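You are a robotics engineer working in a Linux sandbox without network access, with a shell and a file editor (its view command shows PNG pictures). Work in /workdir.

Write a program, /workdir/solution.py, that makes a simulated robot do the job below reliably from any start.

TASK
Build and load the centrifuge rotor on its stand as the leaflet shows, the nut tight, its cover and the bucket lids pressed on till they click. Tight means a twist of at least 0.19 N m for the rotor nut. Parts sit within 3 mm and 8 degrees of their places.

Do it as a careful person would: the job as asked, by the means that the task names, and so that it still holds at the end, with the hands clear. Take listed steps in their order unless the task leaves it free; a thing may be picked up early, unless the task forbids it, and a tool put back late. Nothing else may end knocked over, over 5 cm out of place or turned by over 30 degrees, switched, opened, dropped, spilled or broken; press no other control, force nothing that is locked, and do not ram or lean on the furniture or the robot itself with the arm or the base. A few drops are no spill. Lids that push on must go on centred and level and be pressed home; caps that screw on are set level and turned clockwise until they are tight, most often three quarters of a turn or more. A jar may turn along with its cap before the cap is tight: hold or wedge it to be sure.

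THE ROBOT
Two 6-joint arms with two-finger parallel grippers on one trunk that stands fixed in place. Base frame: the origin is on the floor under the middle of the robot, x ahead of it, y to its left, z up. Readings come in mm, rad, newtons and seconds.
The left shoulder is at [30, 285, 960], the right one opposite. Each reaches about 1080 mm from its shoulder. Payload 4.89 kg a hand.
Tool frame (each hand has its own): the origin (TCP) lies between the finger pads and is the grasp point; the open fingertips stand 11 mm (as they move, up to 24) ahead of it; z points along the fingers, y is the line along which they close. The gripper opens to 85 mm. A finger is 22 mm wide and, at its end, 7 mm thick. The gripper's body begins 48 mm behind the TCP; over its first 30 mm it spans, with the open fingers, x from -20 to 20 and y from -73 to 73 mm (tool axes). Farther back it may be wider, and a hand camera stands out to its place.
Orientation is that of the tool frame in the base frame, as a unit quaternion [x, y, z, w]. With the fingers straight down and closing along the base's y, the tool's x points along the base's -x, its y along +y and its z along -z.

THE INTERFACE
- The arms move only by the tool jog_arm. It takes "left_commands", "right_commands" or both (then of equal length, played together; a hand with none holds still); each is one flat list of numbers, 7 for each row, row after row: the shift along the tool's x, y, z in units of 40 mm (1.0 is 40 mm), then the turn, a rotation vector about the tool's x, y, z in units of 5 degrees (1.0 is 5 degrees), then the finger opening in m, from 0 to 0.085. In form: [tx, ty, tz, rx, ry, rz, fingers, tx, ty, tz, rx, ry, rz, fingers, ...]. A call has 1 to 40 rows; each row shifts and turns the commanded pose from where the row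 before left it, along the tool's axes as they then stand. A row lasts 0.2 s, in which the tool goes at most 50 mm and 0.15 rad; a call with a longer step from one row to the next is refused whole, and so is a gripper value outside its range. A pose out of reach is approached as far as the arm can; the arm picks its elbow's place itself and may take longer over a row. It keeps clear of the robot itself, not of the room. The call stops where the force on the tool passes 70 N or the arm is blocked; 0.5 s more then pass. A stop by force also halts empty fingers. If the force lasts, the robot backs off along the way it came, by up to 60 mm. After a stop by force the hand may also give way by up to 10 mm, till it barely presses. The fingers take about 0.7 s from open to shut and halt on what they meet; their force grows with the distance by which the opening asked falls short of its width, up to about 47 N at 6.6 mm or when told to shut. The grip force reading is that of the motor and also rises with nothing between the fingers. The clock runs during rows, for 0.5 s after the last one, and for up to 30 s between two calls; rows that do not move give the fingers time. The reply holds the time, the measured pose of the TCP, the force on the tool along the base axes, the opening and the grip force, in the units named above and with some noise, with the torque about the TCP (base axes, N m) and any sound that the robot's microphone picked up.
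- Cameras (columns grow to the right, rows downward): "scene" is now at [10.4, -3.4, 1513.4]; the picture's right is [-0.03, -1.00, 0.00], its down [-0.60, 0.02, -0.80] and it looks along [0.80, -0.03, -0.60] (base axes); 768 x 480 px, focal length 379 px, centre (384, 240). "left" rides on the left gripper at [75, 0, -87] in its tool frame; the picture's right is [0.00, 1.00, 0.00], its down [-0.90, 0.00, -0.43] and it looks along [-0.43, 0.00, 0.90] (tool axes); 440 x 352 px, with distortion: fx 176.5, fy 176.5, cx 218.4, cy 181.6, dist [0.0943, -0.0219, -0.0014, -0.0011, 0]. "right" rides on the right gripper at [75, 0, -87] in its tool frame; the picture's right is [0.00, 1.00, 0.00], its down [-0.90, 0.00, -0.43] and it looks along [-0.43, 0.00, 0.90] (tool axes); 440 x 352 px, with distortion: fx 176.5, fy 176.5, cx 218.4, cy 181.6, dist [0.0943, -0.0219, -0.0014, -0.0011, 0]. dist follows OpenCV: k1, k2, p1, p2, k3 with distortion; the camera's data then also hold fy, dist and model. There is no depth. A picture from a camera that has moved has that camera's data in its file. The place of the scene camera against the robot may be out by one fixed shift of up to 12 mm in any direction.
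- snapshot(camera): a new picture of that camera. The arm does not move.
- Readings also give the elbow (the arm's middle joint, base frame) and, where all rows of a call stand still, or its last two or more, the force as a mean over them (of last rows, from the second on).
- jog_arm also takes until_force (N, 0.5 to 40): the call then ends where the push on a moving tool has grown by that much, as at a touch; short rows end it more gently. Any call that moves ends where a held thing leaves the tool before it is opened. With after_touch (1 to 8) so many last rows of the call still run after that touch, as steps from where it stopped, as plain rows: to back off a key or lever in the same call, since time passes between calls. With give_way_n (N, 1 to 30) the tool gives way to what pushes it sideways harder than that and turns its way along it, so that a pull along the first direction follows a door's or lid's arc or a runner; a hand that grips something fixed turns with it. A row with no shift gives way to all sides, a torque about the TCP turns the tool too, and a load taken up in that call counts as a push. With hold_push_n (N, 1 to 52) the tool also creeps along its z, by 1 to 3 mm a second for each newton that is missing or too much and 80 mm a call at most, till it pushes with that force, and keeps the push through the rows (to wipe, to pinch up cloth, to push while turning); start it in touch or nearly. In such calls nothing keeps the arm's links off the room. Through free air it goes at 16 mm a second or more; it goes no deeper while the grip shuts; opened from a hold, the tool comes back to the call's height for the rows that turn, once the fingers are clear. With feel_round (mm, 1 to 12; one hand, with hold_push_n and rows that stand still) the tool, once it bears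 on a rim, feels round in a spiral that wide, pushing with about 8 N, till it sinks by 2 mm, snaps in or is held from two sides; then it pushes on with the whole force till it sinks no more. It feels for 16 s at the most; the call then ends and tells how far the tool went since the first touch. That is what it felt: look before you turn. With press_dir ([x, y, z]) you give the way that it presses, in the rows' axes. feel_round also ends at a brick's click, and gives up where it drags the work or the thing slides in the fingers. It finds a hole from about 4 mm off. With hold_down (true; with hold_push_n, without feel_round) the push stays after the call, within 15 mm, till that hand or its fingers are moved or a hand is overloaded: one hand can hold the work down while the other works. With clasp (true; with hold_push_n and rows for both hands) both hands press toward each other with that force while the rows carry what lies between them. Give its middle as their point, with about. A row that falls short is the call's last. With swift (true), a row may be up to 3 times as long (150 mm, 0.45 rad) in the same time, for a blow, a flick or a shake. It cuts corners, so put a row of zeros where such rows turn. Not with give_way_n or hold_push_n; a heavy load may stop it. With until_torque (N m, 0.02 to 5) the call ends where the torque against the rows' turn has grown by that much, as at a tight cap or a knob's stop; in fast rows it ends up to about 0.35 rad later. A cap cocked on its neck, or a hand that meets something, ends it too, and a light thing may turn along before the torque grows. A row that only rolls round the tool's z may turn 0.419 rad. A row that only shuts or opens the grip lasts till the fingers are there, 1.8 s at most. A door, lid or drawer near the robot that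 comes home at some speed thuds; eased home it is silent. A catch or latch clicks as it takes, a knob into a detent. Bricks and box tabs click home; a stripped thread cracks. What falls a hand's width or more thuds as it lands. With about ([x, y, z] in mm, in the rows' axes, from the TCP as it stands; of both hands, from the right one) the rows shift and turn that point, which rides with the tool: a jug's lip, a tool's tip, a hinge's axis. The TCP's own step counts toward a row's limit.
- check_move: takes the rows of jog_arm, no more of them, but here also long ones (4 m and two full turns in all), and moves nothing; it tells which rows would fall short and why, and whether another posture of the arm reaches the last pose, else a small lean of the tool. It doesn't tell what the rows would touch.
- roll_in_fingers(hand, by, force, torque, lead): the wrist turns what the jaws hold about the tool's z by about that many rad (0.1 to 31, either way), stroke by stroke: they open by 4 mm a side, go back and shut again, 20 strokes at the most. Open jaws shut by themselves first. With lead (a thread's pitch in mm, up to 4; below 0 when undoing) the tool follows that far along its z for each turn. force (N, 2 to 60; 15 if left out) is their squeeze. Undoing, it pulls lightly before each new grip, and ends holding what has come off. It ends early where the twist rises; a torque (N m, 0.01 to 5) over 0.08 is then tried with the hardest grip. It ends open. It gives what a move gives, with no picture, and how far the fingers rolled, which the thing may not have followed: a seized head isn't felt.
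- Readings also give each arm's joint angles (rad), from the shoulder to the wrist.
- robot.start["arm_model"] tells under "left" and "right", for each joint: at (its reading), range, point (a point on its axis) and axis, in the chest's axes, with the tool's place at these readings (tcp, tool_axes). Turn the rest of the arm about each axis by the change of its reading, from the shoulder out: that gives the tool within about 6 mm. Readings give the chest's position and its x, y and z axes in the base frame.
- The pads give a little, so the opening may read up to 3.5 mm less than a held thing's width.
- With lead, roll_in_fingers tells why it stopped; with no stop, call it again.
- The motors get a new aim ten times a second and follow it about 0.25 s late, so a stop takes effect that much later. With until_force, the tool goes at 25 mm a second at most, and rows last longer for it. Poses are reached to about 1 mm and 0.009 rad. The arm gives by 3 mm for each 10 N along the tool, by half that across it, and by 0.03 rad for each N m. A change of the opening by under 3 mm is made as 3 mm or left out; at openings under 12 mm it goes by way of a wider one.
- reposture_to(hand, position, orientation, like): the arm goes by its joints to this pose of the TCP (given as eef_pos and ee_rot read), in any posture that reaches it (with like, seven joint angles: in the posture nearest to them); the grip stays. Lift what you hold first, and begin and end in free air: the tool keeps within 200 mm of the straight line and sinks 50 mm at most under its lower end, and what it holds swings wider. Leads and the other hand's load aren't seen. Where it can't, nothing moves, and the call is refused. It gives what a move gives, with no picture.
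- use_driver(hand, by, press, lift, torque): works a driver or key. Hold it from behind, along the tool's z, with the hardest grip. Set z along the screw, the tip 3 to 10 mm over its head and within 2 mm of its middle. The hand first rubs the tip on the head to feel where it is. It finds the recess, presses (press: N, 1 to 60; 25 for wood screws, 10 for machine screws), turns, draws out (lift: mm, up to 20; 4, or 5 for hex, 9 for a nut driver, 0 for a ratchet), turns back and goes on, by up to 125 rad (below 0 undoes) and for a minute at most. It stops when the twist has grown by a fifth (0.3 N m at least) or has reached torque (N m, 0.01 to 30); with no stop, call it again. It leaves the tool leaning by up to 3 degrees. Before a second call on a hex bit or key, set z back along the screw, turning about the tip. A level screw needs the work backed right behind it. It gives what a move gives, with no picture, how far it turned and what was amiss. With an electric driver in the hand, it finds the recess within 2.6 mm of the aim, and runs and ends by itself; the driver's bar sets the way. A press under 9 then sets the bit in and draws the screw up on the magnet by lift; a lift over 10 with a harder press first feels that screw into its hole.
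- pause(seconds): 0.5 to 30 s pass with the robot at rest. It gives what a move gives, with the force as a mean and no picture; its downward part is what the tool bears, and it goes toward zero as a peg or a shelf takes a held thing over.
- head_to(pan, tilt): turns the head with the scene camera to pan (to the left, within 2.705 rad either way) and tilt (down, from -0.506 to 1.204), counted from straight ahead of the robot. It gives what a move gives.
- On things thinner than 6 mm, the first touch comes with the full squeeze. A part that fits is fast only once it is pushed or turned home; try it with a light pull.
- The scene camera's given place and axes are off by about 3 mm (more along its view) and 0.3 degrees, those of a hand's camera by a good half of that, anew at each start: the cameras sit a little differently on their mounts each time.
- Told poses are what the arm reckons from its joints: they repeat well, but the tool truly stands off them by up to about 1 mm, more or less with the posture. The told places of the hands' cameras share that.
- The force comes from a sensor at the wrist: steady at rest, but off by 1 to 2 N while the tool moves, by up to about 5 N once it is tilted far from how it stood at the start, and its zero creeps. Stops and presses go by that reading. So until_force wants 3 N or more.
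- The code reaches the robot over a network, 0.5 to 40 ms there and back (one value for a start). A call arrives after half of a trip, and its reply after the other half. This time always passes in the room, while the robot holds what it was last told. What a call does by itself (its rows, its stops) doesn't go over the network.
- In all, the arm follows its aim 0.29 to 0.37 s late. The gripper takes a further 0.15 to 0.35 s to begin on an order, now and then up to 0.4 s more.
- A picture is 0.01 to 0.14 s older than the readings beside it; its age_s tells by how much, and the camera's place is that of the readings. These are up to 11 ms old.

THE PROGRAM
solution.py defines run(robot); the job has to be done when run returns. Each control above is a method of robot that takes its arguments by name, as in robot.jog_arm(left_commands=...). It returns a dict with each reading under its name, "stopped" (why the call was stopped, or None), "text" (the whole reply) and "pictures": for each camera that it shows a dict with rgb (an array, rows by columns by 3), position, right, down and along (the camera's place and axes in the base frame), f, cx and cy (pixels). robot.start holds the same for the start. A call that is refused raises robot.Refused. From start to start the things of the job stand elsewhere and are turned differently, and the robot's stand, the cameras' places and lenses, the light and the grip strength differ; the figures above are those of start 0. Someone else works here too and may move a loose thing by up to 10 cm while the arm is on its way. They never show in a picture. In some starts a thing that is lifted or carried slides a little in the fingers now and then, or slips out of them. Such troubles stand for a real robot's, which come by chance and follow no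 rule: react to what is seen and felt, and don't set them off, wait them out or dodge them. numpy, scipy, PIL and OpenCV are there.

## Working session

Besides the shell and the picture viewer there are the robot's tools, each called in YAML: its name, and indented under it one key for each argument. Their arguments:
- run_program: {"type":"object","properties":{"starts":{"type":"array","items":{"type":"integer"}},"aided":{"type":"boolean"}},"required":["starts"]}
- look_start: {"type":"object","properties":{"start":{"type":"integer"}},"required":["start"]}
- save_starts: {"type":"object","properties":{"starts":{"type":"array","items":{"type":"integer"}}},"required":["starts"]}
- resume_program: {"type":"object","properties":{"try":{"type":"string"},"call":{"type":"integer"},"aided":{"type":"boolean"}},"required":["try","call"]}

Start 0 reads:
clock: 0.0
left_eef_pos: [429.3, 201.6, 1251.6]
left_ee_rot: [0.0, 1.0, 0.0, 0.0]
left_wrist_force: [0.0, 0.0, 0.0]
left_wrist_torque: [0.0, 0.0, 0.0]
left_opening: 85.1
left_gripper_force: 0.1
left_joint angles: [0.216, -0.161, 0.0, 1.435, 1.276, 1.571, 0.216]
left_elbow: [-8.0, 428.0, 1379.9]
right_eef_pos: [362.8, -137.4, 1285.1]
right_ee_rot: [0.0, 1.0, 0.002, 0.0]
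right_wrist_force: [0.0, 0.0, 0.0]
right_wrist_torque: [0.0, 0.0, 0.0]
right_opening: 85.1
right_gripper_force: 0.1
right_joint angles: [0.419, -0.169, 0.0, 1.353, 1.185, 1.567, 0.421]
right_elbow: [-8.0, -442.9, 1378.9]
chest position: [0.0, -0.1, 960.1]
chest axes: [[1.0, 0.0, 0.0], [0.0, 1.0, 0.0], [0.0, 0.0, 1.0]]
head pan, tilt: [-0.035, 0.648]
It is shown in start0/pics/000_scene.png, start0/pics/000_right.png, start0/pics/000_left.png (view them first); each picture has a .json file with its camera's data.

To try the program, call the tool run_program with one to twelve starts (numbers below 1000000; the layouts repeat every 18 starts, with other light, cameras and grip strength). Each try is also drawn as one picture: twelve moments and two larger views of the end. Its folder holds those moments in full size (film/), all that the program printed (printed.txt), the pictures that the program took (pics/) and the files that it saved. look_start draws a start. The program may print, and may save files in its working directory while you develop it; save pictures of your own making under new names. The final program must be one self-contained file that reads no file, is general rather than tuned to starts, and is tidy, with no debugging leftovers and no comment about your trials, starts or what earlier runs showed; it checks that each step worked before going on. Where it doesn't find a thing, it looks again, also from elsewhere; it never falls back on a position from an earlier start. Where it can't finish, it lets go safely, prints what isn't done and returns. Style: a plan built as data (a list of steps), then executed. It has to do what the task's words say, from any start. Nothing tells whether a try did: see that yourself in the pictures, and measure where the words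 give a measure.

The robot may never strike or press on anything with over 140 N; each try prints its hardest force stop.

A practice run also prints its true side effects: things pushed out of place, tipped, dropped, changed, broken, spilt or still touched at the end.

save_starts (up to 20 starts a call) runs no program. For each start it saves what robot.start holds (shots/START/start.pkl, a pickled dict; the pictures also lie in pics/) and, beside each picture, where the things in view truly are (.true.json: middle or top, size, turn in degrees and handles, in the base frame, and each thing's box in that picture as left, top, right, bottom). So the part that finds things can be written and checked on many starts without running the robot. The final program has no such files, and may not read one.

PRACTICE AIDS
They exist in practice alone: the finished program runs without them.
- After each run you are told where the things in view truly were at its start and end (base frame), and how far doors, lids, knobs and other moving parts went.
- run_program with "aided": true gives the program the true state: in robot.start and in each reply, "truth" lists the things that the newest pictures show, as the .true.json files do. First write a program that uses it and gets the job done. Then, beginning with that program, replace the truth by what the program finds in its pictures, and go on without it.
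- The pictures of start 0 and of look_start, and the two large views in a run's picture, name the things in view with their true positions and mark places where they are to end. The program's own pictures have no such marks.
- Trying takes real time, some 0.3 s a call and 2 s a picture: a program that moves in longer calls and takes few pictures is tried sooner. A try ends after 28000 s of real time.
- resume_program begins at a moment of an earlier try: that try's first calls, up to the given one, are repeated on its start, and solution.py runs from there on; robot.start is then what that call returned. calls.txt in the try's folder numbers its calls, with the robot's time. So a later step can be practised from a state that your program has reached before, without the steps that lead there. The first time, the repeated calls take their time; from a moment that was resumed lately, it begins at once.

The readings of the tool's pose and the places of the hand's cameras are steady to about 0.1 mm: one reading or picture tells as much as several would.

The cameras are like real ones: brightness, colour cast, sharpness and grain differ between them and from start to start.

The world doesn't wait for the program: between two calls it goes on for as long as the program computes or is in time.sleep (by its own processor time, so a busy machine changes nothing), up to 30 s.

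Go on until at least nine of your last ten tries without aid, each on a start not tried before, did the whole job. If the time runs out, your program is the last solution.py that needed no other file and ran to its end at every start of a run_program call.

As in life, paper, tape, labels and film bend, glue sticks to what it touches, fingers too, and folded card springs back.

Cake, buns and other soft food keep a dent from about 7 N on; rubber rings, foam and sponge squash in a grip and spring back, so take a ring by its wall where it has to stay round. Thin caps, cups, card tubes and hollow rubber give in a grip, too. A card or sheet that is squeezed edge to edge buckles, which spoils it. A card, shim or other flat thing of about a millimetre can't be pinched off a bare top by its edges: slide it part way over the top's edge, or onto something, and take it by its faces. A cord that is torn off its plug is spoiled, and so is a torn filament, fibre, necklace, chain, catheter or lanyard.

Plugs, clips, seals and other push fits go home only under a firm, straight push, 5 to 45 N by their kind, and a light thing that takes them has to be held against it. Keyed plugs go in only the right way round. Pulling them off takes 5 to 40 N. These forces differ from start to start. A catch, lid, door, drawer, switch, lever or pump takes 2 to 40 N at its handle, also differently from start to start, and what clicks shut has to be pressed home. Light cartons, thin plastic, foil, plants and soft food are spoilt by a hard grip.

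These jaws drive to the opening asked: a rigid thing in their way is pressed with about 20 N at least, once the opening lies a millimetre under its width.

```bash
cd /workdir; ls -laR . | head -50; cat start0/pics/*.json | head -100; nproc; free -g; python3 -c "import numpy, scipy, cv2, PIL; print(numpy.__version__, scipy.__version__, cv2.__version__, PIL.__version__)"
```

```text
.:
total 16
drwxr-xr-x  4 agent agent 4096 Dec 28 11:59 .
drwxr-xr-x 22 root  root  4096 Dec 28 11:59 ..
drwxr-xr-x  2 agent agent 4096 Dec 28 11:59 pics
drwxr-xr-x  3 agent agent 4096 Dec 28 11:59 start0

./pics:
total 8
drwxr-xr-x 2 agent agent 4096 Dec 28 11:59 .
drwxr-xr-x 4 agent agent 4096 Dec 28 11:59 ..

./start0:
total 12
drwxr-xr-x 3 agent agent 4096 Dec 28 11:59 .
drwxr-xr-x 4 agent agent 4096 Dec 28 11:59 ..
drwxr-xr-x 2 agent agent 4096 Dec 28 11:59 pics

./start0/pics:
total 900
drwxr-xr-x 2 agent agent   4096 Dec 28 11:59 .
drwxr-xr-x 3 agent agent   4096 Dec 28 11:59 ..
-rw-r--r-- 1 agent agent    274 Jan  1  1970 000_left.json
-rw-r--r-- 1 agent agent 211142 Jan  1  1970 000_left.png
-rw-r--r-- 1 agent agent    274 Jan  1  1970 000_right.json
-rw-r--r-- 1 agent agent 205257 Jan  1  1970 000_right.png
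-rw-r--r-- 1 agent agent    193 Jan  1  1970 000_scene.json
-rw-r--r-- 1 agent agent 476195 Jan  1  1970 000_scene.png
{"position": [355.1, 200.4, 1338.6], "right": [0.0008, 1.0, -0.0002], "down": [0.9033, -0.0006, 0.4291], "along": [0.4291, -0.0004, -0.9033], "f": 176.5, "cx": 218.4, "cy": 181.6, "fy": 176.5, "dist": [0.0943, -0.0219, -0.0014, -0.0011, 0], "model": "radial", "age_s": 0.02}{"position": [287.4, -137.3, 1372.7], "right": [0.0013, 1.0, 0.0036], "down": [0.9036, -0.0028, 0.4283], "along": [0.4283, 0.0027, -0.9036], "f": 176.5, "cx": 218.4, "cy": 181.6, "fy": 176.5, "dist": [0.0943, -0.0219, -0.0014, -0.0011, 0], "model": "radial", "age_s": 0.033}{"position": [10.4, -3.4, 1513.4], "right": [-0.0346, -0.9994, 0.0], "down": [-0.603, 0.0209, -0.7975], "along": [0.797, -0.0276, -0.6033], "f": 379.1, "cx": 384.0, "cy": 240.0, "age_s": 0.024}2
               total        used        free      shared  buff/cache   available
Mem:               3           0           3           0           0           3
Swap:              0           0           0
2.3.5 1.16.1 4.12.0 12.3.0
```

View /workdir/start0/pics/000_scene.png

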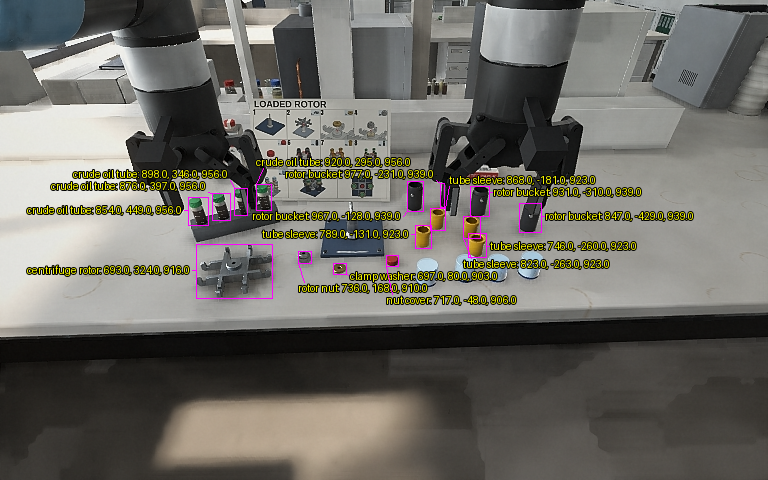

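View /workdir/start0/pics/000_right.png

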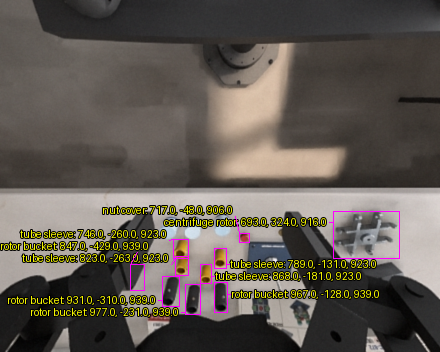

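View /workdir/start0/pics/000_left.png

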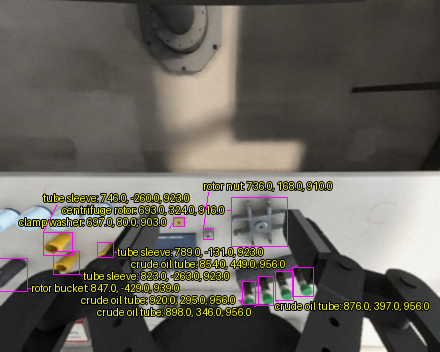

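save_starts:
  starts: [0,1,2,3,4,5,6,7,8,9,10,11,12,13,14,15,16,17]

```text
shots/0: start.pkl, pics/000_scene.true.json, pics/000_right.true.json, pics/000_left.true.json
shots/1: start.pkl, pics/000_scene.true.json, pics/000_right.true.json, pics/000_left.true.json
shots/2: start.pkl, pics/000_scene.true.json, pics/000_right.true.json, pics/000_left.true.json
shots/3: start.pkl, pics/000_scene.true.json, pics/000_right.true.json, pics/000_left.true.json
shots/4: start.pkl, pics/000_scene.true.json, pics/000_right.true.json, pics/000_left.true.json
shots/5: start.pkl, pics/000_scene.true.json, pics/000_right.true.json, pics/000_left.true.json
shots/6: start.pkl, pics/000_scene.true.json, pics/000_right.true.json, pics/000_left.true.json
shots/7: start.pkl, pics/000_scene.true.json, pics/000_right.true.json, pics/000_left.true.json
shots/8: start.pkl, pics/000_scene.true.json, pics/000_right.true.json, pics/000_left.true.json
shots/9: start.pkl, pics/000_scene.true.json, pics/000_right.true.json, pics/000_left.true.json
shots/10: start.pkl, pics/000_scene.true.json, pics/000_right.true.json, pics/000_left.true.json
shots/11: start.pkl, pics/000_scene.true.json, pics/000_right.true.json, pics/000_left.true.json
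shots/12: start.pkl, pics/000_scene.true.json, pics/000_right.true.json, pics/000_left.true.json
shots/13: start.pkl, pics/000_scene.true.json, pics/000_right.true.json, pics/000_left.true.json
shots/14: start.pkl, pics/000_scene.true.json, pics/000_right.true.json, pics/000_left.true.json
shots/15: start.pkl, pics/000_scene.true.json, pics/000_right.true.json, pics/000_left.true.json
shots/16: start.pkl, pics/000_scene.true.json, pics/000_right.true.json, pics/000_left.true.json
shots/17: start.pkl, pics/000_scene.true.json, pics/000_right.true.json, pics/000_left.true.json
```

look_start:
  start: 1

```text
clock: 0.0
left_eef_pos: [427.9, 205.1, 1240.5]
left_ee_rot: [-0.001, 1.0, 0.0, 0.0]
left_wrist_force: [0.0, 0.0, 0.0]
left_wrist_torque: [0.0, 0.0, 0.0]
left_opening: 85.1
left_gripper_force: 0.1
left_joint angles: [0.209, -0.173, 0.0, 1.475, 1.302, 1.571, 0.209]
left_elbow: [-12.9, 428.0, 1379.2]
right_eef_pos: [433.1, -192.7, 1269.8]
right_ee_rot: [-0.001, 1.0, 0.0, 0.001]
right_wrist_force: [0.0, 0.0, 0.0]
right_wrist_torque: [0.0, 0.0, 0.0]
right_opening: 85.1
right_gripper_force: 0.1
right_joint angles: [0.236, -0.129, 0.0, 1.36, 1.234, 1.571, 0.234]
right_elbow: [5.8, -425.9, 1382.1]
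chest position: [-0.0, 0.1, 960.0]
chest axes: [[1.0, 0.0004, 0.0], [-0.0004, 1.0, 0.0], [0.0, 0.0, 1.0]]
head pan, tilt: [-0.038, 0.557]
pictures: runs/002_start1/pics/000_scene.png, runs/002_start1/pics/000_right.png, runs/002_start1/pics/000_left.png
```

```bash
cd /workdir; ls -R shots/0 runs | head -40; cat shots/0/pics/000_scene.true.json; python3 -c "
import pickle
s=pickle.load(open('shots/0/start.pkl','rb'))
for k,v in s.items():
    if k=='pictures':
        for c,p in v.items(): print(c,{a:(b if a!='rgb' else b.shape) for a,b in p.items()})
    else: print(k,repr(v))
"
```

```text
runs:
002_start1

runs/002_start1:
pics

runs/002_start1/pics:
000_left.json
000_left.png
000_right.json
000_right.png
000_scene.json
000_scene.png

shots/0:
pics
start.pkl

shots/0/pics:
000_left.json
000_left.png
000_left.true.json
000_right.json
000_right.png
000_right.true.json
000_scene.json
000_scene.png
000_scene.true.json
{"time_s": 0.0, "things": [{"name": "centrifuge rotor", "centre": [693.0, 324.0, 916.0], "size": [164.0, 164.0, 32.0], "yaw": -81.0, "tilt": 0, "foot_top_z": [900.0, 932.0], "box": [196, 244, 272, 298]}, {"name": "clamp washer", "centre": [697.0, 80.0, 903.0], "size": [32.0, 32.0, 6.0], "yaw": -97.0, "tilt": 0, "foot_top_z": [900.0, 906.0], "box": [333, 263, 346, 274]}, {"name": "rotor bucket", "centre": [967.0, -128.0, 939.0], "size": [45.0, 62.0, 78.0], "yaw": -112.0, "tilt": 0, "foot_top_z": [900.0, 978.0], "box": [407, 181, 423, 211]}, {"name": "tube sleeve", "centre": [868.0, -181.0, 923.0], "size": [41.0, 41.0, 47.0], "yaw": -119.0, "tilt": 0, "foot_top_z": [900.0, 947.0], "box": [430, 208, 445, 230]}, {"name": "crude oil tube", "centre": [854.0, 449.0, 956.0], "size": [30.0, 30.0, 105.0], "yaw": -67.0, "tilt": 0, "foot_top_z": [904.0, 1009.0], "box":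 [188, 197, 208, 225]}, {"name": "rotor bucket", "centre": [977.0, -231.0, 939.0], "size": [45.0, 62.0, 78.0], "yaw": -100.0, "tilt": 0, "foot_top_z": [900.0, 978.0], "box": [440, 183, 444, 207]}, {"name": "tube sleeve", "centre": [789.0, -131.0, 923.0], "size": [41.0, 41.0, 47.0], "yaw": -98.0, "tilt": 0, "foot_top_z": [900.0, 947.0], "box": [415, 225, 431, 248]}, {"name": "crude oil tube", "centre": [876.0, 397.0, 956.0], "size": [30.0, 30.0, 105.0], "yaw": -67.0, "tilt": 0, "foot_top_z": [904.0, 1009.0], "box": [212, 193, 230, 220]}, {"name": "rotor bucket", "centre": [931.0, -310.0, 939.0], "size": [45.0, 62.0, 78.0], "yaw": -95.0, "tilt": 0, "foot_top_z": [900.0, 978.0], "box": [470, 186, 489, 216]}, {"name": "tube sleeve", "centre": [823.0, -263.0, 923.0], "size": [41.0, 41.0, 47.0], "yaw": -91.0, "tilt": 0, "foot_top_z": [900.0, 947.0], "box": [463, 216, 480, 238]}, {"name": "crude oil tube", "centre": [898.0, 346.0, 956.0], "size": [30.0, 30.0, 105.0], "yaw": -67.0, "tilt": 0, "foot_top_z": [904.0, 1009.0], "box": [234, 188, 247, 215]}, {"name": "rotor bucket", "centre": [847.0, -429.0, 939.0], "size": [45.0, 62.0, 78.0], "yaw": -113.0, "tilt": 0, "foot_top_z": [900.0, 978.0], "box": [519, 203, 541, 232]}, {"name": "tube sleeve", "centre": [746.0, -260.0, 923.0], "size": [41.0, 41.0, 47.0], "yaw": -100.0, "tilt": 0, "foot_top_z": [900.0, 947.0], "box": [468, 233, 486, 257]}, {"name": "crude oil tube", "centre": [920.0, 295.0, 956.0], "size": [30.0, 30.0, 105.0], "yaw": -67.0, "tilt": 0, "foot_top_z": [904.0, 1009.0], "box": [256, 184, 271, 210]}, {"name": "rotor nut", "centre": [736.0, 168.0, 910.0], "size": [30.0, 30.0, 21.0], "yaw": -83.0, "tilt": 0, "foot_top_z": [900.0, 921.0], "box": [298, 251, 311, 263]}, {"name": "nut cover", "centre": [717.0, -48.0, 906.0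], "size": [29.0, 29.0, 13.0], "yaw": -66.0, "tilt": 0, "foot_top_z": [900.0, 913.0], "box": [386, 255, 398, 266]}]}stopped None
text 'clock: 0.0\nleft_eef_pos: [429.3, 201.6, 1251.6]\nleft_ee_rot: [0.0, 1.0, 0.0, 0.0]\nleft_wrist_force: [0.0, 0.0, 0.0]\nleft_wrist_torque: [0.0, 0.0, 0.0]\nleft_opening: 85.1\nleft_gripper_force: 0.1\nleft_joint angles: [0.216, -0.161, 0.0, 1.435, 1.276, 1.571, 0.216]\nleft_elbow: [-8.0, 428.0, 1379.9]\nright_eef_pos: [362.8, -137.4, 1285.1]\nright_ee_rot: [0.0, 1.0, 0.002, 0.0]\nright_wrist_force: [0.0, 0.0, 0.0]\nright_wrist_torque: [0.0, 0.0, 0.0]\nright_opening: 85.1\nright_gripper_force: 0.1\nright_joint angles: [0.419, -0.169, 0.0, 1.353, 1.185, 1.567, 0.421]\nright_elbow: [-8.0, -442.9, 1378.9]\nchest position: [0.0, -0.1, 960.1]\nchest axes: [[1.0, 0.0, 0.0], [0.0, 1.0, 0.0], [0.0, 0.0, 1.0]]\nhead pan, tilt: [-0.035, 0.648]'
clock 0.0
left_eef_pos [429.3, 201.6, 1251.6]
left_ee_rot [0.0, 1.0, 0.0, 0.0]
left_wrist_force [0.0, 0.0, 0.0]
left_wrist_torque [0.0, 0.0, 0.0]
left_opening 85.1
left_gripper_force 0.1
left_joint angles [0.216, -0.161, 0.0, 1.435, 1.276, 1.571, 0.216]
left_elbow [-8.0, 428.0, 1379.9]
right_eef_pos [362.8, -137.4, 1285.1]
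right_ee_rot [0.0, 1.0, 0.002, 0.0]
right_wrist_force [0.0, 0.0, 0.0]
right_wrist_torque [0.0, 0.0, 0.0]
right_opening 85.1
right_gripper_force 0.1
right_joint angles [0.419, -0.169, 0.0, 1.353, 1.185, 1.567, 0.421]
right_elbow [-8.0, -442.9, 1378.9]
chest position [0.0, -0.1, 960.1]
chest axes [[1.0, 0.0, 0.0], [0.0, 1.0, 0.0], [0.0, 0.0, 1.0]]
head pan, tilt [-0.035, 0.648]
scene {'position': array([  10.4,   -3.4, 1513.4]), 'right': array([-0.0346, -0.9994,  0.    ]), 'down': array([-0.603 ,  0.0209, -0.7975]), 'along': array([ 0.797 , -0.0276, -0.6033]), 'f': 379.1, 'cx': 384.0, 'cy': 240.0, 'age_s': 0.024, 'rgb': (480, 768, 3)}
right {'position': array([ 287.4, -137.3, 1372.7]), 'right': array([0.0013, 1.    , 0.0036]), 'down': array([ 0.9036, -0.0028,  0.4283]), 'along': array([ 0.4283,  0.0027, -0.9036]), 'f': 176.5, 'cx': 218.4, 'cy': 181.6, 'fy': 176.5, 'dist': array([ 0.0943, -0.0219, -0.0014, -0.0011,  0.    ]), 'model': 'radial', 'age_s': 0.033, 'rgb': (352, 440, 3)}
left {'position': array([ 355.1,  200.4, 1338.6]), 'right': array([ 8.e-04,  1.e+00, -2.e-04]), 'down': array([ 9.033e-01, -6.000e-04,  4.291e-01]), 'along': array([ 4.291e-01, -4.000e-04, -9.033e-01]), 'f': 176.5, 'cx': 218.4, 'cy': 181.6, 'fy': 176.5, 'dist': array([ 0.0943, -0.0219, -0.0014, -0.0011,  0.    ]), 'model': 'radial', 'age_s': 0.02, 'rgb': (352, 440, 3)}
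arm_model {'left': {'at': [0.2159, -0.1597, 0.0, 1.43536, 1.27584, 1.57045, 0.21607], 'range': [[-2.96706, 2.96706], [-1.65806, 1.95477], [0.0, 0.0], [0.03491, 2.86234], [-1.15192, 4.76475], [-2.96706, 2.96706], [-3.05433, 3.05433]], 'point': [[60.0, 420.0, 0.0], [30.4, 285.2, 0.0], [30.4, 285.2, 0.0], [-7.5, 427.7, 419.6], [358.8, 347.3, 533.6], [331.6, 223.2, 533.6], [429.3, 201.8, 433.6]], 'axis': [[0.0, 0.0, -1.0], [0.2143, 0.9768, 0.0], [0.0, 0.0, 0.0], [0.2143, 0.9768, 0.0], [-0.2143, -0.9768, 0.0], [0.9768, -0.2143, 0.0001], [-0.0001, 0.0004, 1.0]], 'slides': [False, False, False, False, False, False, False], 'tcp': [429.3, 201.7, 291.6], 'tool_axes': [[-1.0, 0.0, -0.0001], [0.0, 1.0, -0.0004], [0.0001, -0.0004, -1.0]]}, 'right': {'at': [0.41923, -0.16947, 0.0, 1.3528, 1.18438, 1.56731, 0.41975], 'range': [[-2.96706, 2.96706], [-1.65806, 1.95477], [0.0, 0.0], [0.03491, 2.86234], [-1.15192, 4.76475], [-2.96706, 2.96706], [-3.05433, 3.05433]], 'point': [[60.0, -420.0, 0.0], [3.8, -294.0, 0.0], [3.8, -294.0, 0.0], [-8.3, -442.8, 418.9], [323.2, -295.0, 567.0], [271.5, -179.0, 567.0], [362.8, -138.0, 467.1]], 'axis': [[0.0, 0.0, 1.0], [-0.4071, 0.9134, 0.0], [0.0, 0.0, 0.0], [-0.4071, 0.9134, 0.0], [0.4071, -0.9134, 0.0], [-0.9134, -0.4071, -0.0009], [-0.0006, 0.0036, -1.0]], 'slides': [False, False, False, False, False, False, False], 'tcp': [362.7, -137.5, 325.1], 'tool_axes': [[-1.0, 0.0005, 0.0006], [0.0005, 1.0, 0.0036], [-0.0006, 0.0036, -1.0]]}}
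```

View /workdir/runs/002_start1/pics/000_scene.png

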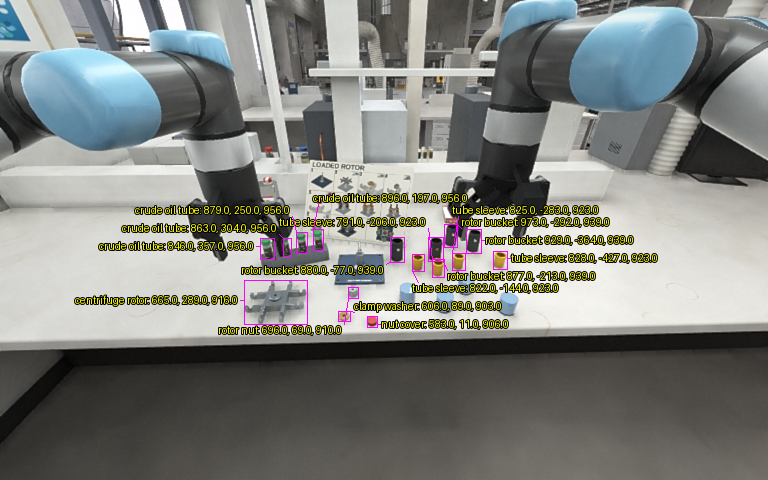

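```bash
cd /workdir; mkdir -p tmp; python3 -c "
import pickle,cv2,numpy as np,json
ims=[]
for i in range(18):
    s=pickle.load(open(f'shots/{i}/start.pkl','rb'))
    im=s['pictures']['scene']['rgb'][:,:,::-1]
    ims.append(im[80:380,130:640])
    if i==0: cv2.imwrite('tmp/a.png',cv2.resize(im[80:320,170:570],None,fx=4,fy=4,interpolation=cv2.INTER_CUBIC))
    th={}
    for c in ['scene','left','right']:
        for t in json.load(open(f'shots/{i}/pics/000_{c}.true.json'))['things']:
            th[(t['name'],tuple(t['centre']))]=t
    print(i, s['left_eef_pos'], s['right_eef_pos'], s['head pan, tilt'])
    for n in sorted(set(k[0] for k in th)):
        print('   ',n,[(int(k[1][0]),int(k[1][1]),int(k[1][2]),int(t['yaw'])) for k,t in th.items() if k[0]==n], [t['size'] for k,t in th.items() if k[0]==n][0])
cv2.imwrite('tmp/b.png',np.vstack([np.hstack(ims[i:i+3]) for i in range(0,9,3)]))
cv2.imwrite('tmp/c.png',np.vstack([np.hstack(ims[i:i+3]) for i in range(9,18,3)]))
"
```

```text
0 [429.3, 201.6, 1251.6] [362.8, -137.4, 1285.1] [-0.035, 0.648]
    centrifuge rotor [(693, 324, 916, -81)] [164.0, 164.0, 32.0]
    clamp washer [(697, 80, 903, -97)] [32.0, 32.0, 6.0]
    crude oil tube [(854, 449, 956, -67), (876, 397, 956, -67), (898, 346, 956, -67), (920, 295, 956, -67)] [30.0, 30.0, 105.0]
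    nut cover [(717, -48, 906, -66)] [29.0, 29.0, 13.0]
    rotor bucket [(967, -128, 939, -112), (977, -231, 939, -100), (931, -310, 939, -95), (847, -429, 939, -113)] [45.0, 62.0, 78.0]
    rotor nut [(736, 168, 910, -83)] [30.0, 30.0, 21.0]
    tube sleeve [(868, -181, 923, -119), (789, -131, 923, -98), (823, -263, 923, -91), (746, -260, 923, -100)] [41.0, 41.0, 47.0]
1 [427.9, 205.1, 1240.5] [433.1, -192.7, 1269.8] [-0.038, 0.557]
    centrifuge rotor [(665, 289, 916, -86)] [164.0, 164.0, 32.0]
    clamp washer [(606, 89, 903, -59)] [32.0, 32.0, 6.0]
    crude oil tube [(846, 357, 956, -73), (863, 304, 956, -73), (879, 250, 956, -73), (896, 197, 956, -73)] [30.0, 30.0, 105.0]
    nut cover [(583, 11, 906, -92)] [29.0, 29.0, 13.0]
    rotor bucket [(880, -77, 939, -86), (877, -213, 939, -91), (973, -292, 939, -92), (929, -364, 939, -101)] [45.0, 62.0, 78.0]
    rotor nut [(696, 69, 910, -68)] [30.0, 30.0, 21.0]
    tube sleeve [(822, -144, 923, -67), (791, -206, 923, -90), (825, -283, 923, -83), (828, -427, 923, -93)] [41.0, 41.0, 47.0]
2 [370.1, 116.6, 1259.2] [364.2, -133.8, 1279.0] [-0.017, 0.66]
    centrifuge rotor [(691, 295, 916, -85)] [164.0, 164.0, 32.0]
    clamp washer [(755, 165, 903, -90)] [32.0, 32.0, 6.0]
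    crude oil tube [(862, 414, 956, -79), (872, 359, 956, -79), (883, 304, 956, -79), (893, 249, 956, -79)] [30.0, 30.0, 105.0]
    nut cover [(621, -84, 906, -89)] [29.0, 29.0, 13.0]
    rotor bucket [(928, -133, 939, -121), (854, -237, 939, -89), (977, -269, 939, -98), (860, -342, 939, -122)] [45.0, 62.0, 78.0]
    rotor nut [(594, 56, 910, -110)] [30.0, 30.0, 21.0]
    tube sleeve [(827, -141, 923, -84), (766, -184, 923, -93), (706, -313, 923, -111), (728, -413, 923, -103)] [41.0, 41.0, 47.0]
3 [447.7, 156.8, 1202.4] [433.0, -193.8, 1230.1] [0.007, 0.642]
    centrifuge rotor [(710, 344, 916, -73)] [164.0, 164.0, 32.0]
    clamp washer [(686, 159, 903, -124)] [32.0, 32.0, 6.0]
    crude oil tube [(864, 390, 956, -64), (888, 339, 956, -64), (913, 289, 956, -64), (937, 238, 957, -64)] [30.0, 30.0, 105.0]
    nut cover [(661, -24, 906, -83)] [29.0, 29.0, 13.0]
    rotor bucket [(858, -100, 939, -106), (962, -198, 939, -69), (858, -215, 939, -107), (951, -410, 939, -122)] [45.0, 62.0, 78.0]
    rotor nut [(647, 67, 910, -72)] [30.0, 30.0, 21.0]
    tube sleeve [(760, -139, 923, -99), (773, -226, 923, -94), (841, -300, 923, -63), (721, -417, 923, -101)] [41.0, 41.0, 47.0]
4 [437.9, 182.7, 1247.8] [424.6, -211.0, 1250.5] [-0.009, 0.672]
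    centrifuge rotor [(717, 297, 916, -92)] [164.0, 164.0, 32.0]
    clamp washer [(745, 175, 903, -118)] [32.0, 32.0, 6.0]
    crude oil tube [(941, 349, 956, -116), (917, 299, 956, -116), (893, 248, 956, -116), (869, 198, 956, -116)] [30.0, 30.0, 105.0]
    nut cover [(703, 51, 906, -77)] [29.0, 29.0, 13.0]
    rotor bucket [(865, -116, 939, -62), (883, -205, 939, -88), (884, -290, 939, -90), (892, -425, 939, -93)] [45.0, 62.0, 78.0]
    rotor nut [(638, 45, 910, -111)] [30.0, 30.0, 21.0]
    tube sleeve [(780, -128, 923, -84), (773, -228, 923, -57), (771, -299, 923, -103), (796, -374, 923, -111)] [41.0, 41.0, 47.0]
5 [429.8, 199.8, 1269.5] [347.3, -172.5, 1301.2] [0.166, 0.805]
    centrifuge rotor [(692, 346, 916, -95)] [164.0, 164.0, 32.0]
    clamp washer [(596, 53, 903, -58)] [32.0, 32.0, 6.0]
    crude oil tube [(901, 451, 956, -112), (881, 399, 956, -112), (860, 347, 956, -112), (840, 295, 956, -112)] [30.0, 30.0, 105.0]
    nut cover [(627, -41, 906, -58)] [29.0, 29.0, 13.0]
    rotor bucket [(894, -113, 939, -107), (859, -224, 939, -102), (963, -207, 939, -117), (969, -394, 939, -94)] [45.0, 62.0, 78.0]
    rotor nut [(672, 179, 910, -62)] [30.0, 30.0, 21.0]
    tube sleeve [(761, -116, 923, -55), (749, -224, 923, -105), (760, -301, 923, -77), (766, -394, 923, -122)] [41.0, 41.0, 47.0]
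6 [426.2, 207.8, 1251.9] [517.8, -215.1, 1213.7] [0.056, 0.819]
    centrifuge rotor [(697, 346, 916, -101)] [164.0, 164.0, 32.0]
    clamp washer [(670, 140, 903, -124)] [32.0, 32.0, 6.0]
    crude oil tube [(932, 395, 956, -110), (913, 342, 956, -110), (895, 289, 956, -110), (876, 237, 956, -110)] [30.0, 30.0, 105.0]
    nut cover [(620, -18, 906, -89)] [29.0, 29.0, 13.0]
    rotor bucket [(865, -95, 939, -57), (859, -190, 939, -101), (868, -278, 939, -101), (982, -385, 939, -106)] [45.0, 62.0, 78.0]
    rotor nut [(594, 44, 910, -106)] [30.0, 30.0, 21.0]
    tube sleeve [(712, -121, 923, -66), (780, -230, 923, -88), (773, -297, 923, -58), (749, -412, 923, -65)] [41.0, 41.0, 47.0]
7 [431.6, 196.6, 1241.9] [496.0, -261.3, 1231.8] [-0.106, 0.693]
    centrifuge rotor [(703, 262, 916, -93)] [164.0, 164.0, 32.0]
    clamp washer [(590, 84, 903, -78)] [32.0, 32.0, 6.0]
    crude oil tube [(930, 411, 956, -117), (905, 361, 956, -117), (879, 311, 956, -117), (854, 261, 956, -117)] [30.0, 30.0, 105.0]
    nut cover [(612, -22, 906, -53)] [29.0, 29.0, 13.0]
    rotor bucket [(876, -138, 939, -71), (892, -208, 939, -93), (861, -300, 939, -111), (957, -312, 939, -109)] [45.0, 62.0, 78.0]
    rotor nut [(690, -1, 910, -96)] [30.0, 30.0, 21.0]
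    tube sleeve [(727, -137, 923, -84), (732, -220, 923, -81), (808, -210, 923, -84), (853, -397, 923, -127)] [41.0, 41.0, 47.0]
8 [418.0, 224.1, 1279.0] [446.2, -162.7, 1232.5] [0.037, 0.641]
    centrifuge rotor [(700, 318, 916, -61)] [164.0, 164.0, 32.0]
    clamp washer [(641, 122, 903, -76)] [32.0, 32.0, 6.0]
    crude oil tube [(929, 379, 956, -113), (907, 328, 956, -113), (885, 276, 956, -113), (863, 225, 956, -113)] [30.0, 30.0, 105.0]
    nut cover [(635, -16, 906, -88)] [29.0, 29.0, 13.0]
    rotor bucket [(844, -120, 939, -121), (956, -228, 939, -87), (934, -309, 939, -91), (855, -397, 939, -67)] [45.0, 62.0, 78.0]
    rotor nut [(605, 35, 910, -115)] [30.0, 30.0, 21.0]
    tube sleeve [(762, -99, 923, -97), (759, -207, 923, -97), (759, -316, 923, -76), (663, -369, 923, -61)] [41.0, 41.0, 47.0]
9 [495.0, 263.5, 1235.6] [366.3, -127.5, 1271.2] [-0.03, 0.672]
    centrifuge rotor [(686, 344, 916, -83)] [164.0, 164.0, 32.0]
    clamp washer [(633, 110, 903, -63)] [32.0, 32.0, 6.0]
    crude oil tube [(869, 419, 956, -92), (867, 363, 956, -92), (865, 307, 956, -92), (863, 251, 956, -92)] [30.0, 30.0, 105.0]
    nut cover [(616, 11, 906, -53)] [29.0, 29.0, 13.0]
    rotor bucket [(880, -126, 939, -111), (852, -205, 939, -101), (958, -267, 939, -120), (849, -345, 939, -127)] [45.0, 62.0, 78.0]
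    rotor nut [(696, 103, 910, -77)] [30.0, 30.0, 21.0]
    tube sleeve [(728, -71, 923, -83), (738, -183, 923, -86), (686, -284, 923, -114), (770, -272, 923, -101)] [41.0, 41.0, 47.0]
10 [445.6, 162.9, 1250.6] [367.1, -127.6, 1291.9] [0.099, 0.841]
    centrifuge rotor [(697, 284, 916, -80)] [164.0, 164.0, 32.0]
    clamp washer [(674, 68, 903, -97)] [32.0, 32.0, 6.0]
    crude oil tube [(847, 369, 956, -61), (873, 320, 956, -61), (900, 271, 956, -61), (927, 222, 956, -61)] [30.0, 30.0, 105.0]
    nut cover [(600, -57, 906, -124)] [29.0, 29.0, 13.0]
    rotor bucket [(938, -100, 939, -79), (884, -228, 939, -84), (893, -306, 939, -67), (904, -397, 939, -76)] [45.0, 62.0, 78.0]
    rotor nut [(695, 129, 910, -93)] [30.0, 30.0, 21.0]
    tube sleeve [(835, -132, 923, -117), (764, -108, 923, -93), (759, -193, 923, -69), (718, -321, 923, -104)] [41.0, 41.0, 47.0]
11 [451.7, 144.9, 1241.7] [344.9, -177.2, 1295.7] [0.019, 0.663]
    centrifuge rotor [(705, 308, 916, -104)] [164.0, 164.0, 32.0]
    clamp washer [(644, 88, 903, -87)] [32.0, 32.0, 6.0]
    crude oil tube [(891, 369, 956, -101), (881, 314, 956, -101), (871, 259, 956, -101), (860, 204, 956, -101)] [30.0, 30.0, 105.0]
    nut cover [(671, 25, 906, -103)] [29.0, 29.0, 13.0]
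    rotor bucket [(871, -99, 939, -72), (879, -215, 939, -115), (991, -262, 939, -82), (1002, -359, 939, -136)] [45.0, 62.0, 78.0]
    rotor nut [(720, 164, 910, -121)] [30.0, 30.0, 21.0]
    tube sleeve [(692, -36, 923, -71), (660, -189, 923, -56), (879, -295, 923, -66), (776, -321, 923, -89)] [41.0, 41.0, 47.0]
12 [349.7, 168.9, 1296.9] [357.3, -151.6, 1279.5] [-0.035, 0.66]
    centrifuge rotor [(692, 266, 916, -66)] [164.0, 164.0, 32.0]
    clamp washer [(684, 123, 903, -81)] [32.0, 32.0, 6.0]
    crude oil tube [(870, 445, 956, -96), (864, 389, 956, -96), (858, 334, 956, -96), (852, 278, 956, -96)] [30.0, 30.0, 105.0]
    nut cover [(693, 34, 906, -70)] [29.0, 29.0, 13.0]
    rotor bucket [(862, -138, 939, -77), (953, -192, 939, -108), (932, -280, 939, -122), (911, -411, 939, -122)] [45.0, 62.0, 78.0]
    rotor nut [(628, 48, 910, -60)] [30.0, 30.0, 21.0]
    tube sleeve [(695, -149, 923, -101), (769, -190, 923, -116), (850, -271, 923, -78), (819, -343, 923, -112)] [41.0, 41.0, 47.0]
13 [370.9, 114.6, 1263.4] [435.1, -188.7, 1248.8] [0.127, 0.628]
    centrifuge rotor [(693, 269, 916, -103)] [164.0, 164.0, 32.0]
    clamp washer [(690, 41, 903, -94)] [32.0, 32.0, 6.0]
    crude oil tube [(873, 395, 956, -68), (894, 343, 956, -68), (916, 291, 956, -68), (937, 240, 956, -68)] [30.0, 30.0, 105.0]
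    nut cover [(659, -43, 906, -95)] [29.0, 29.0, 13.0]
    rotor bucket [(878, -121, 939, -46), (844, -205, 939, -104), (840, -275, 939, -89), (872, -399, 939, -101)] [45.0, 62.0, 78.0]
    rotor nut [(727, -56, 910, -121)] [30.0, 30.0, 21.0]
    tube sleeve [(752, -125, 923, -114), (740, -229, 923, -100), (738, -315, 923, -104), (762, -425, 923, -74)] [41.0, 41.0, 47.0]
14 [343.1, 181.3, 1299.0] [425.0, -209.3, 1246.0] [0.077, 0.693]
    centrifuge rotor [(672, 288, 916, -88)] [164.0, 164.0, 32.0]
    clamp washer [(596, 62, 903, -90)] [32.0, 32.0, 6.0]
    crude oil tube [(855, 396, 956, -69), (875, 343, 956, -69), (894, 291, 956, -69), (914, 238, 956, -69)] [30.0, 30.0, 105.0]
    nut cover [(648, -15, 906, -61)] [29.0, 29.0, 13.0]
    rotor bucket [(873, -113, 939, -57), (973, -183, 939, -126), (932, -266, 939, -80), (843, -262, 939, -111)] [45.0, 62.0, 78.0]
    rotor nut [(731, 163, 910, -83)] [30.0, 30.0, 21.0]
    tube sleeve [(684, -73, 923, -84), (763, -87, 923, -100), (770, -305, 923, -89), (869, -402, 923, -111)] [41.0, 41.0, 47.0]
15 [451.7, 144.5, 1222.3] [441.8, -170.8, 1251.6] [-0.12, 0.574]
    centrifuge rotor [(705, 311, 916, -91)] [164.0, 164.0, 32.0]
    clamp washer [(613, 159, 903, -102)] [32.0, 32.0, 6.0]
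    crude oil tube [(855, 458, 956, -85), (860, 403, 956, -85), (864, 347, 956, -85), (869, 291, 956, -85)] [30.0, 30.0, 105.0]
    nut cover [(597, -13, 906, -100)] [29.0, 29.0, 13.0]
    rotor bucket [(894, -113, 939, -67), (841, -205, 939, -104), (879, -292, 939, -117), (958, -385, 939, -87)] [45.0, 62.0, 78.0]
    rotor nut [(670, 57, 910, -82)] [30.0, 30.0, 21.0]
    tube sleeve [(800, -87, 923, -68), (720, -212, 923, -94), (760, -279, 923, -93), (758, -411, 923, -57)] [41.0, 41.0, 47.0]
16 [447.5, 158.5, 1238.5] [354.8, -156.3, 1290.3] [-0.037, 0.648]
    centrifuge rotor [(740, 271, 916, -83)] [164.0, 164.0, 32.0]
    clamp washer [(654, 72, 903, -85)] [32.0, 32.0, 6.0]
    crude oil tube [(886, 365, 956, -79), (897, 310, 956, -79), (907, 255, 956, -79), (918, 200, 956, -79)] [30.0, 30.0, 105.0]
    nut cover [(610, -64, 906, -94)] [29.0, 29.0, 13.0]
    rotor bucket [(860, -139, 939, -120), (951, -201, 939, -82), (883, -291, 939, -81), (978, -315, 939, -125)] [45.0, 62.0, 78.0]
    rotor nut [(684, -1, 910, -111)] [30.0, 30.0, 21.0]
    tube sleeve [(781, -83, 923, -85), (757, -203, 923, -74), (747, -272, 923, -114), (767, -366, 923, -107)] [41.0, 41.0, 47.0]
17 [448.8, 153.8, 1233.5] [437.8, -182.4, 1221.0] [-0.014, 0.653]
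    centrifuge rotor [(676, 283, 916, -87)] [164.0, 164.0, 32.0]
    clamp washer [(610, 138, 903, -95)] [32.0, 32.0, 6.0]
    crude oil tube [(941, 393, 956, -108), (924, 340, 956, -108), (907, 286, 956, -108), (889, 233, 956, -108)] [30.0, 30.0, 105.0]
    nut cover [(628, 42, 906, -107)] [29.0, 29.0, 13.0]
    rotor bucket [(850, -126, 939, -110), (904, -223, 939, -85), (899, -295, 939, -99), (852, -375, 939, -59)] [45.0, 62.0, 78.0]
    rotor nut [(692, 85, 910, -77)] [30.0, 30.0, 21.0]
    tube sleeve [(688, -34, 923, -85), (712, -236, 923, -95), (800, -235, 923, -96), (693, -394, 923, -89)] [41.0, 41.0, 47.0]
```

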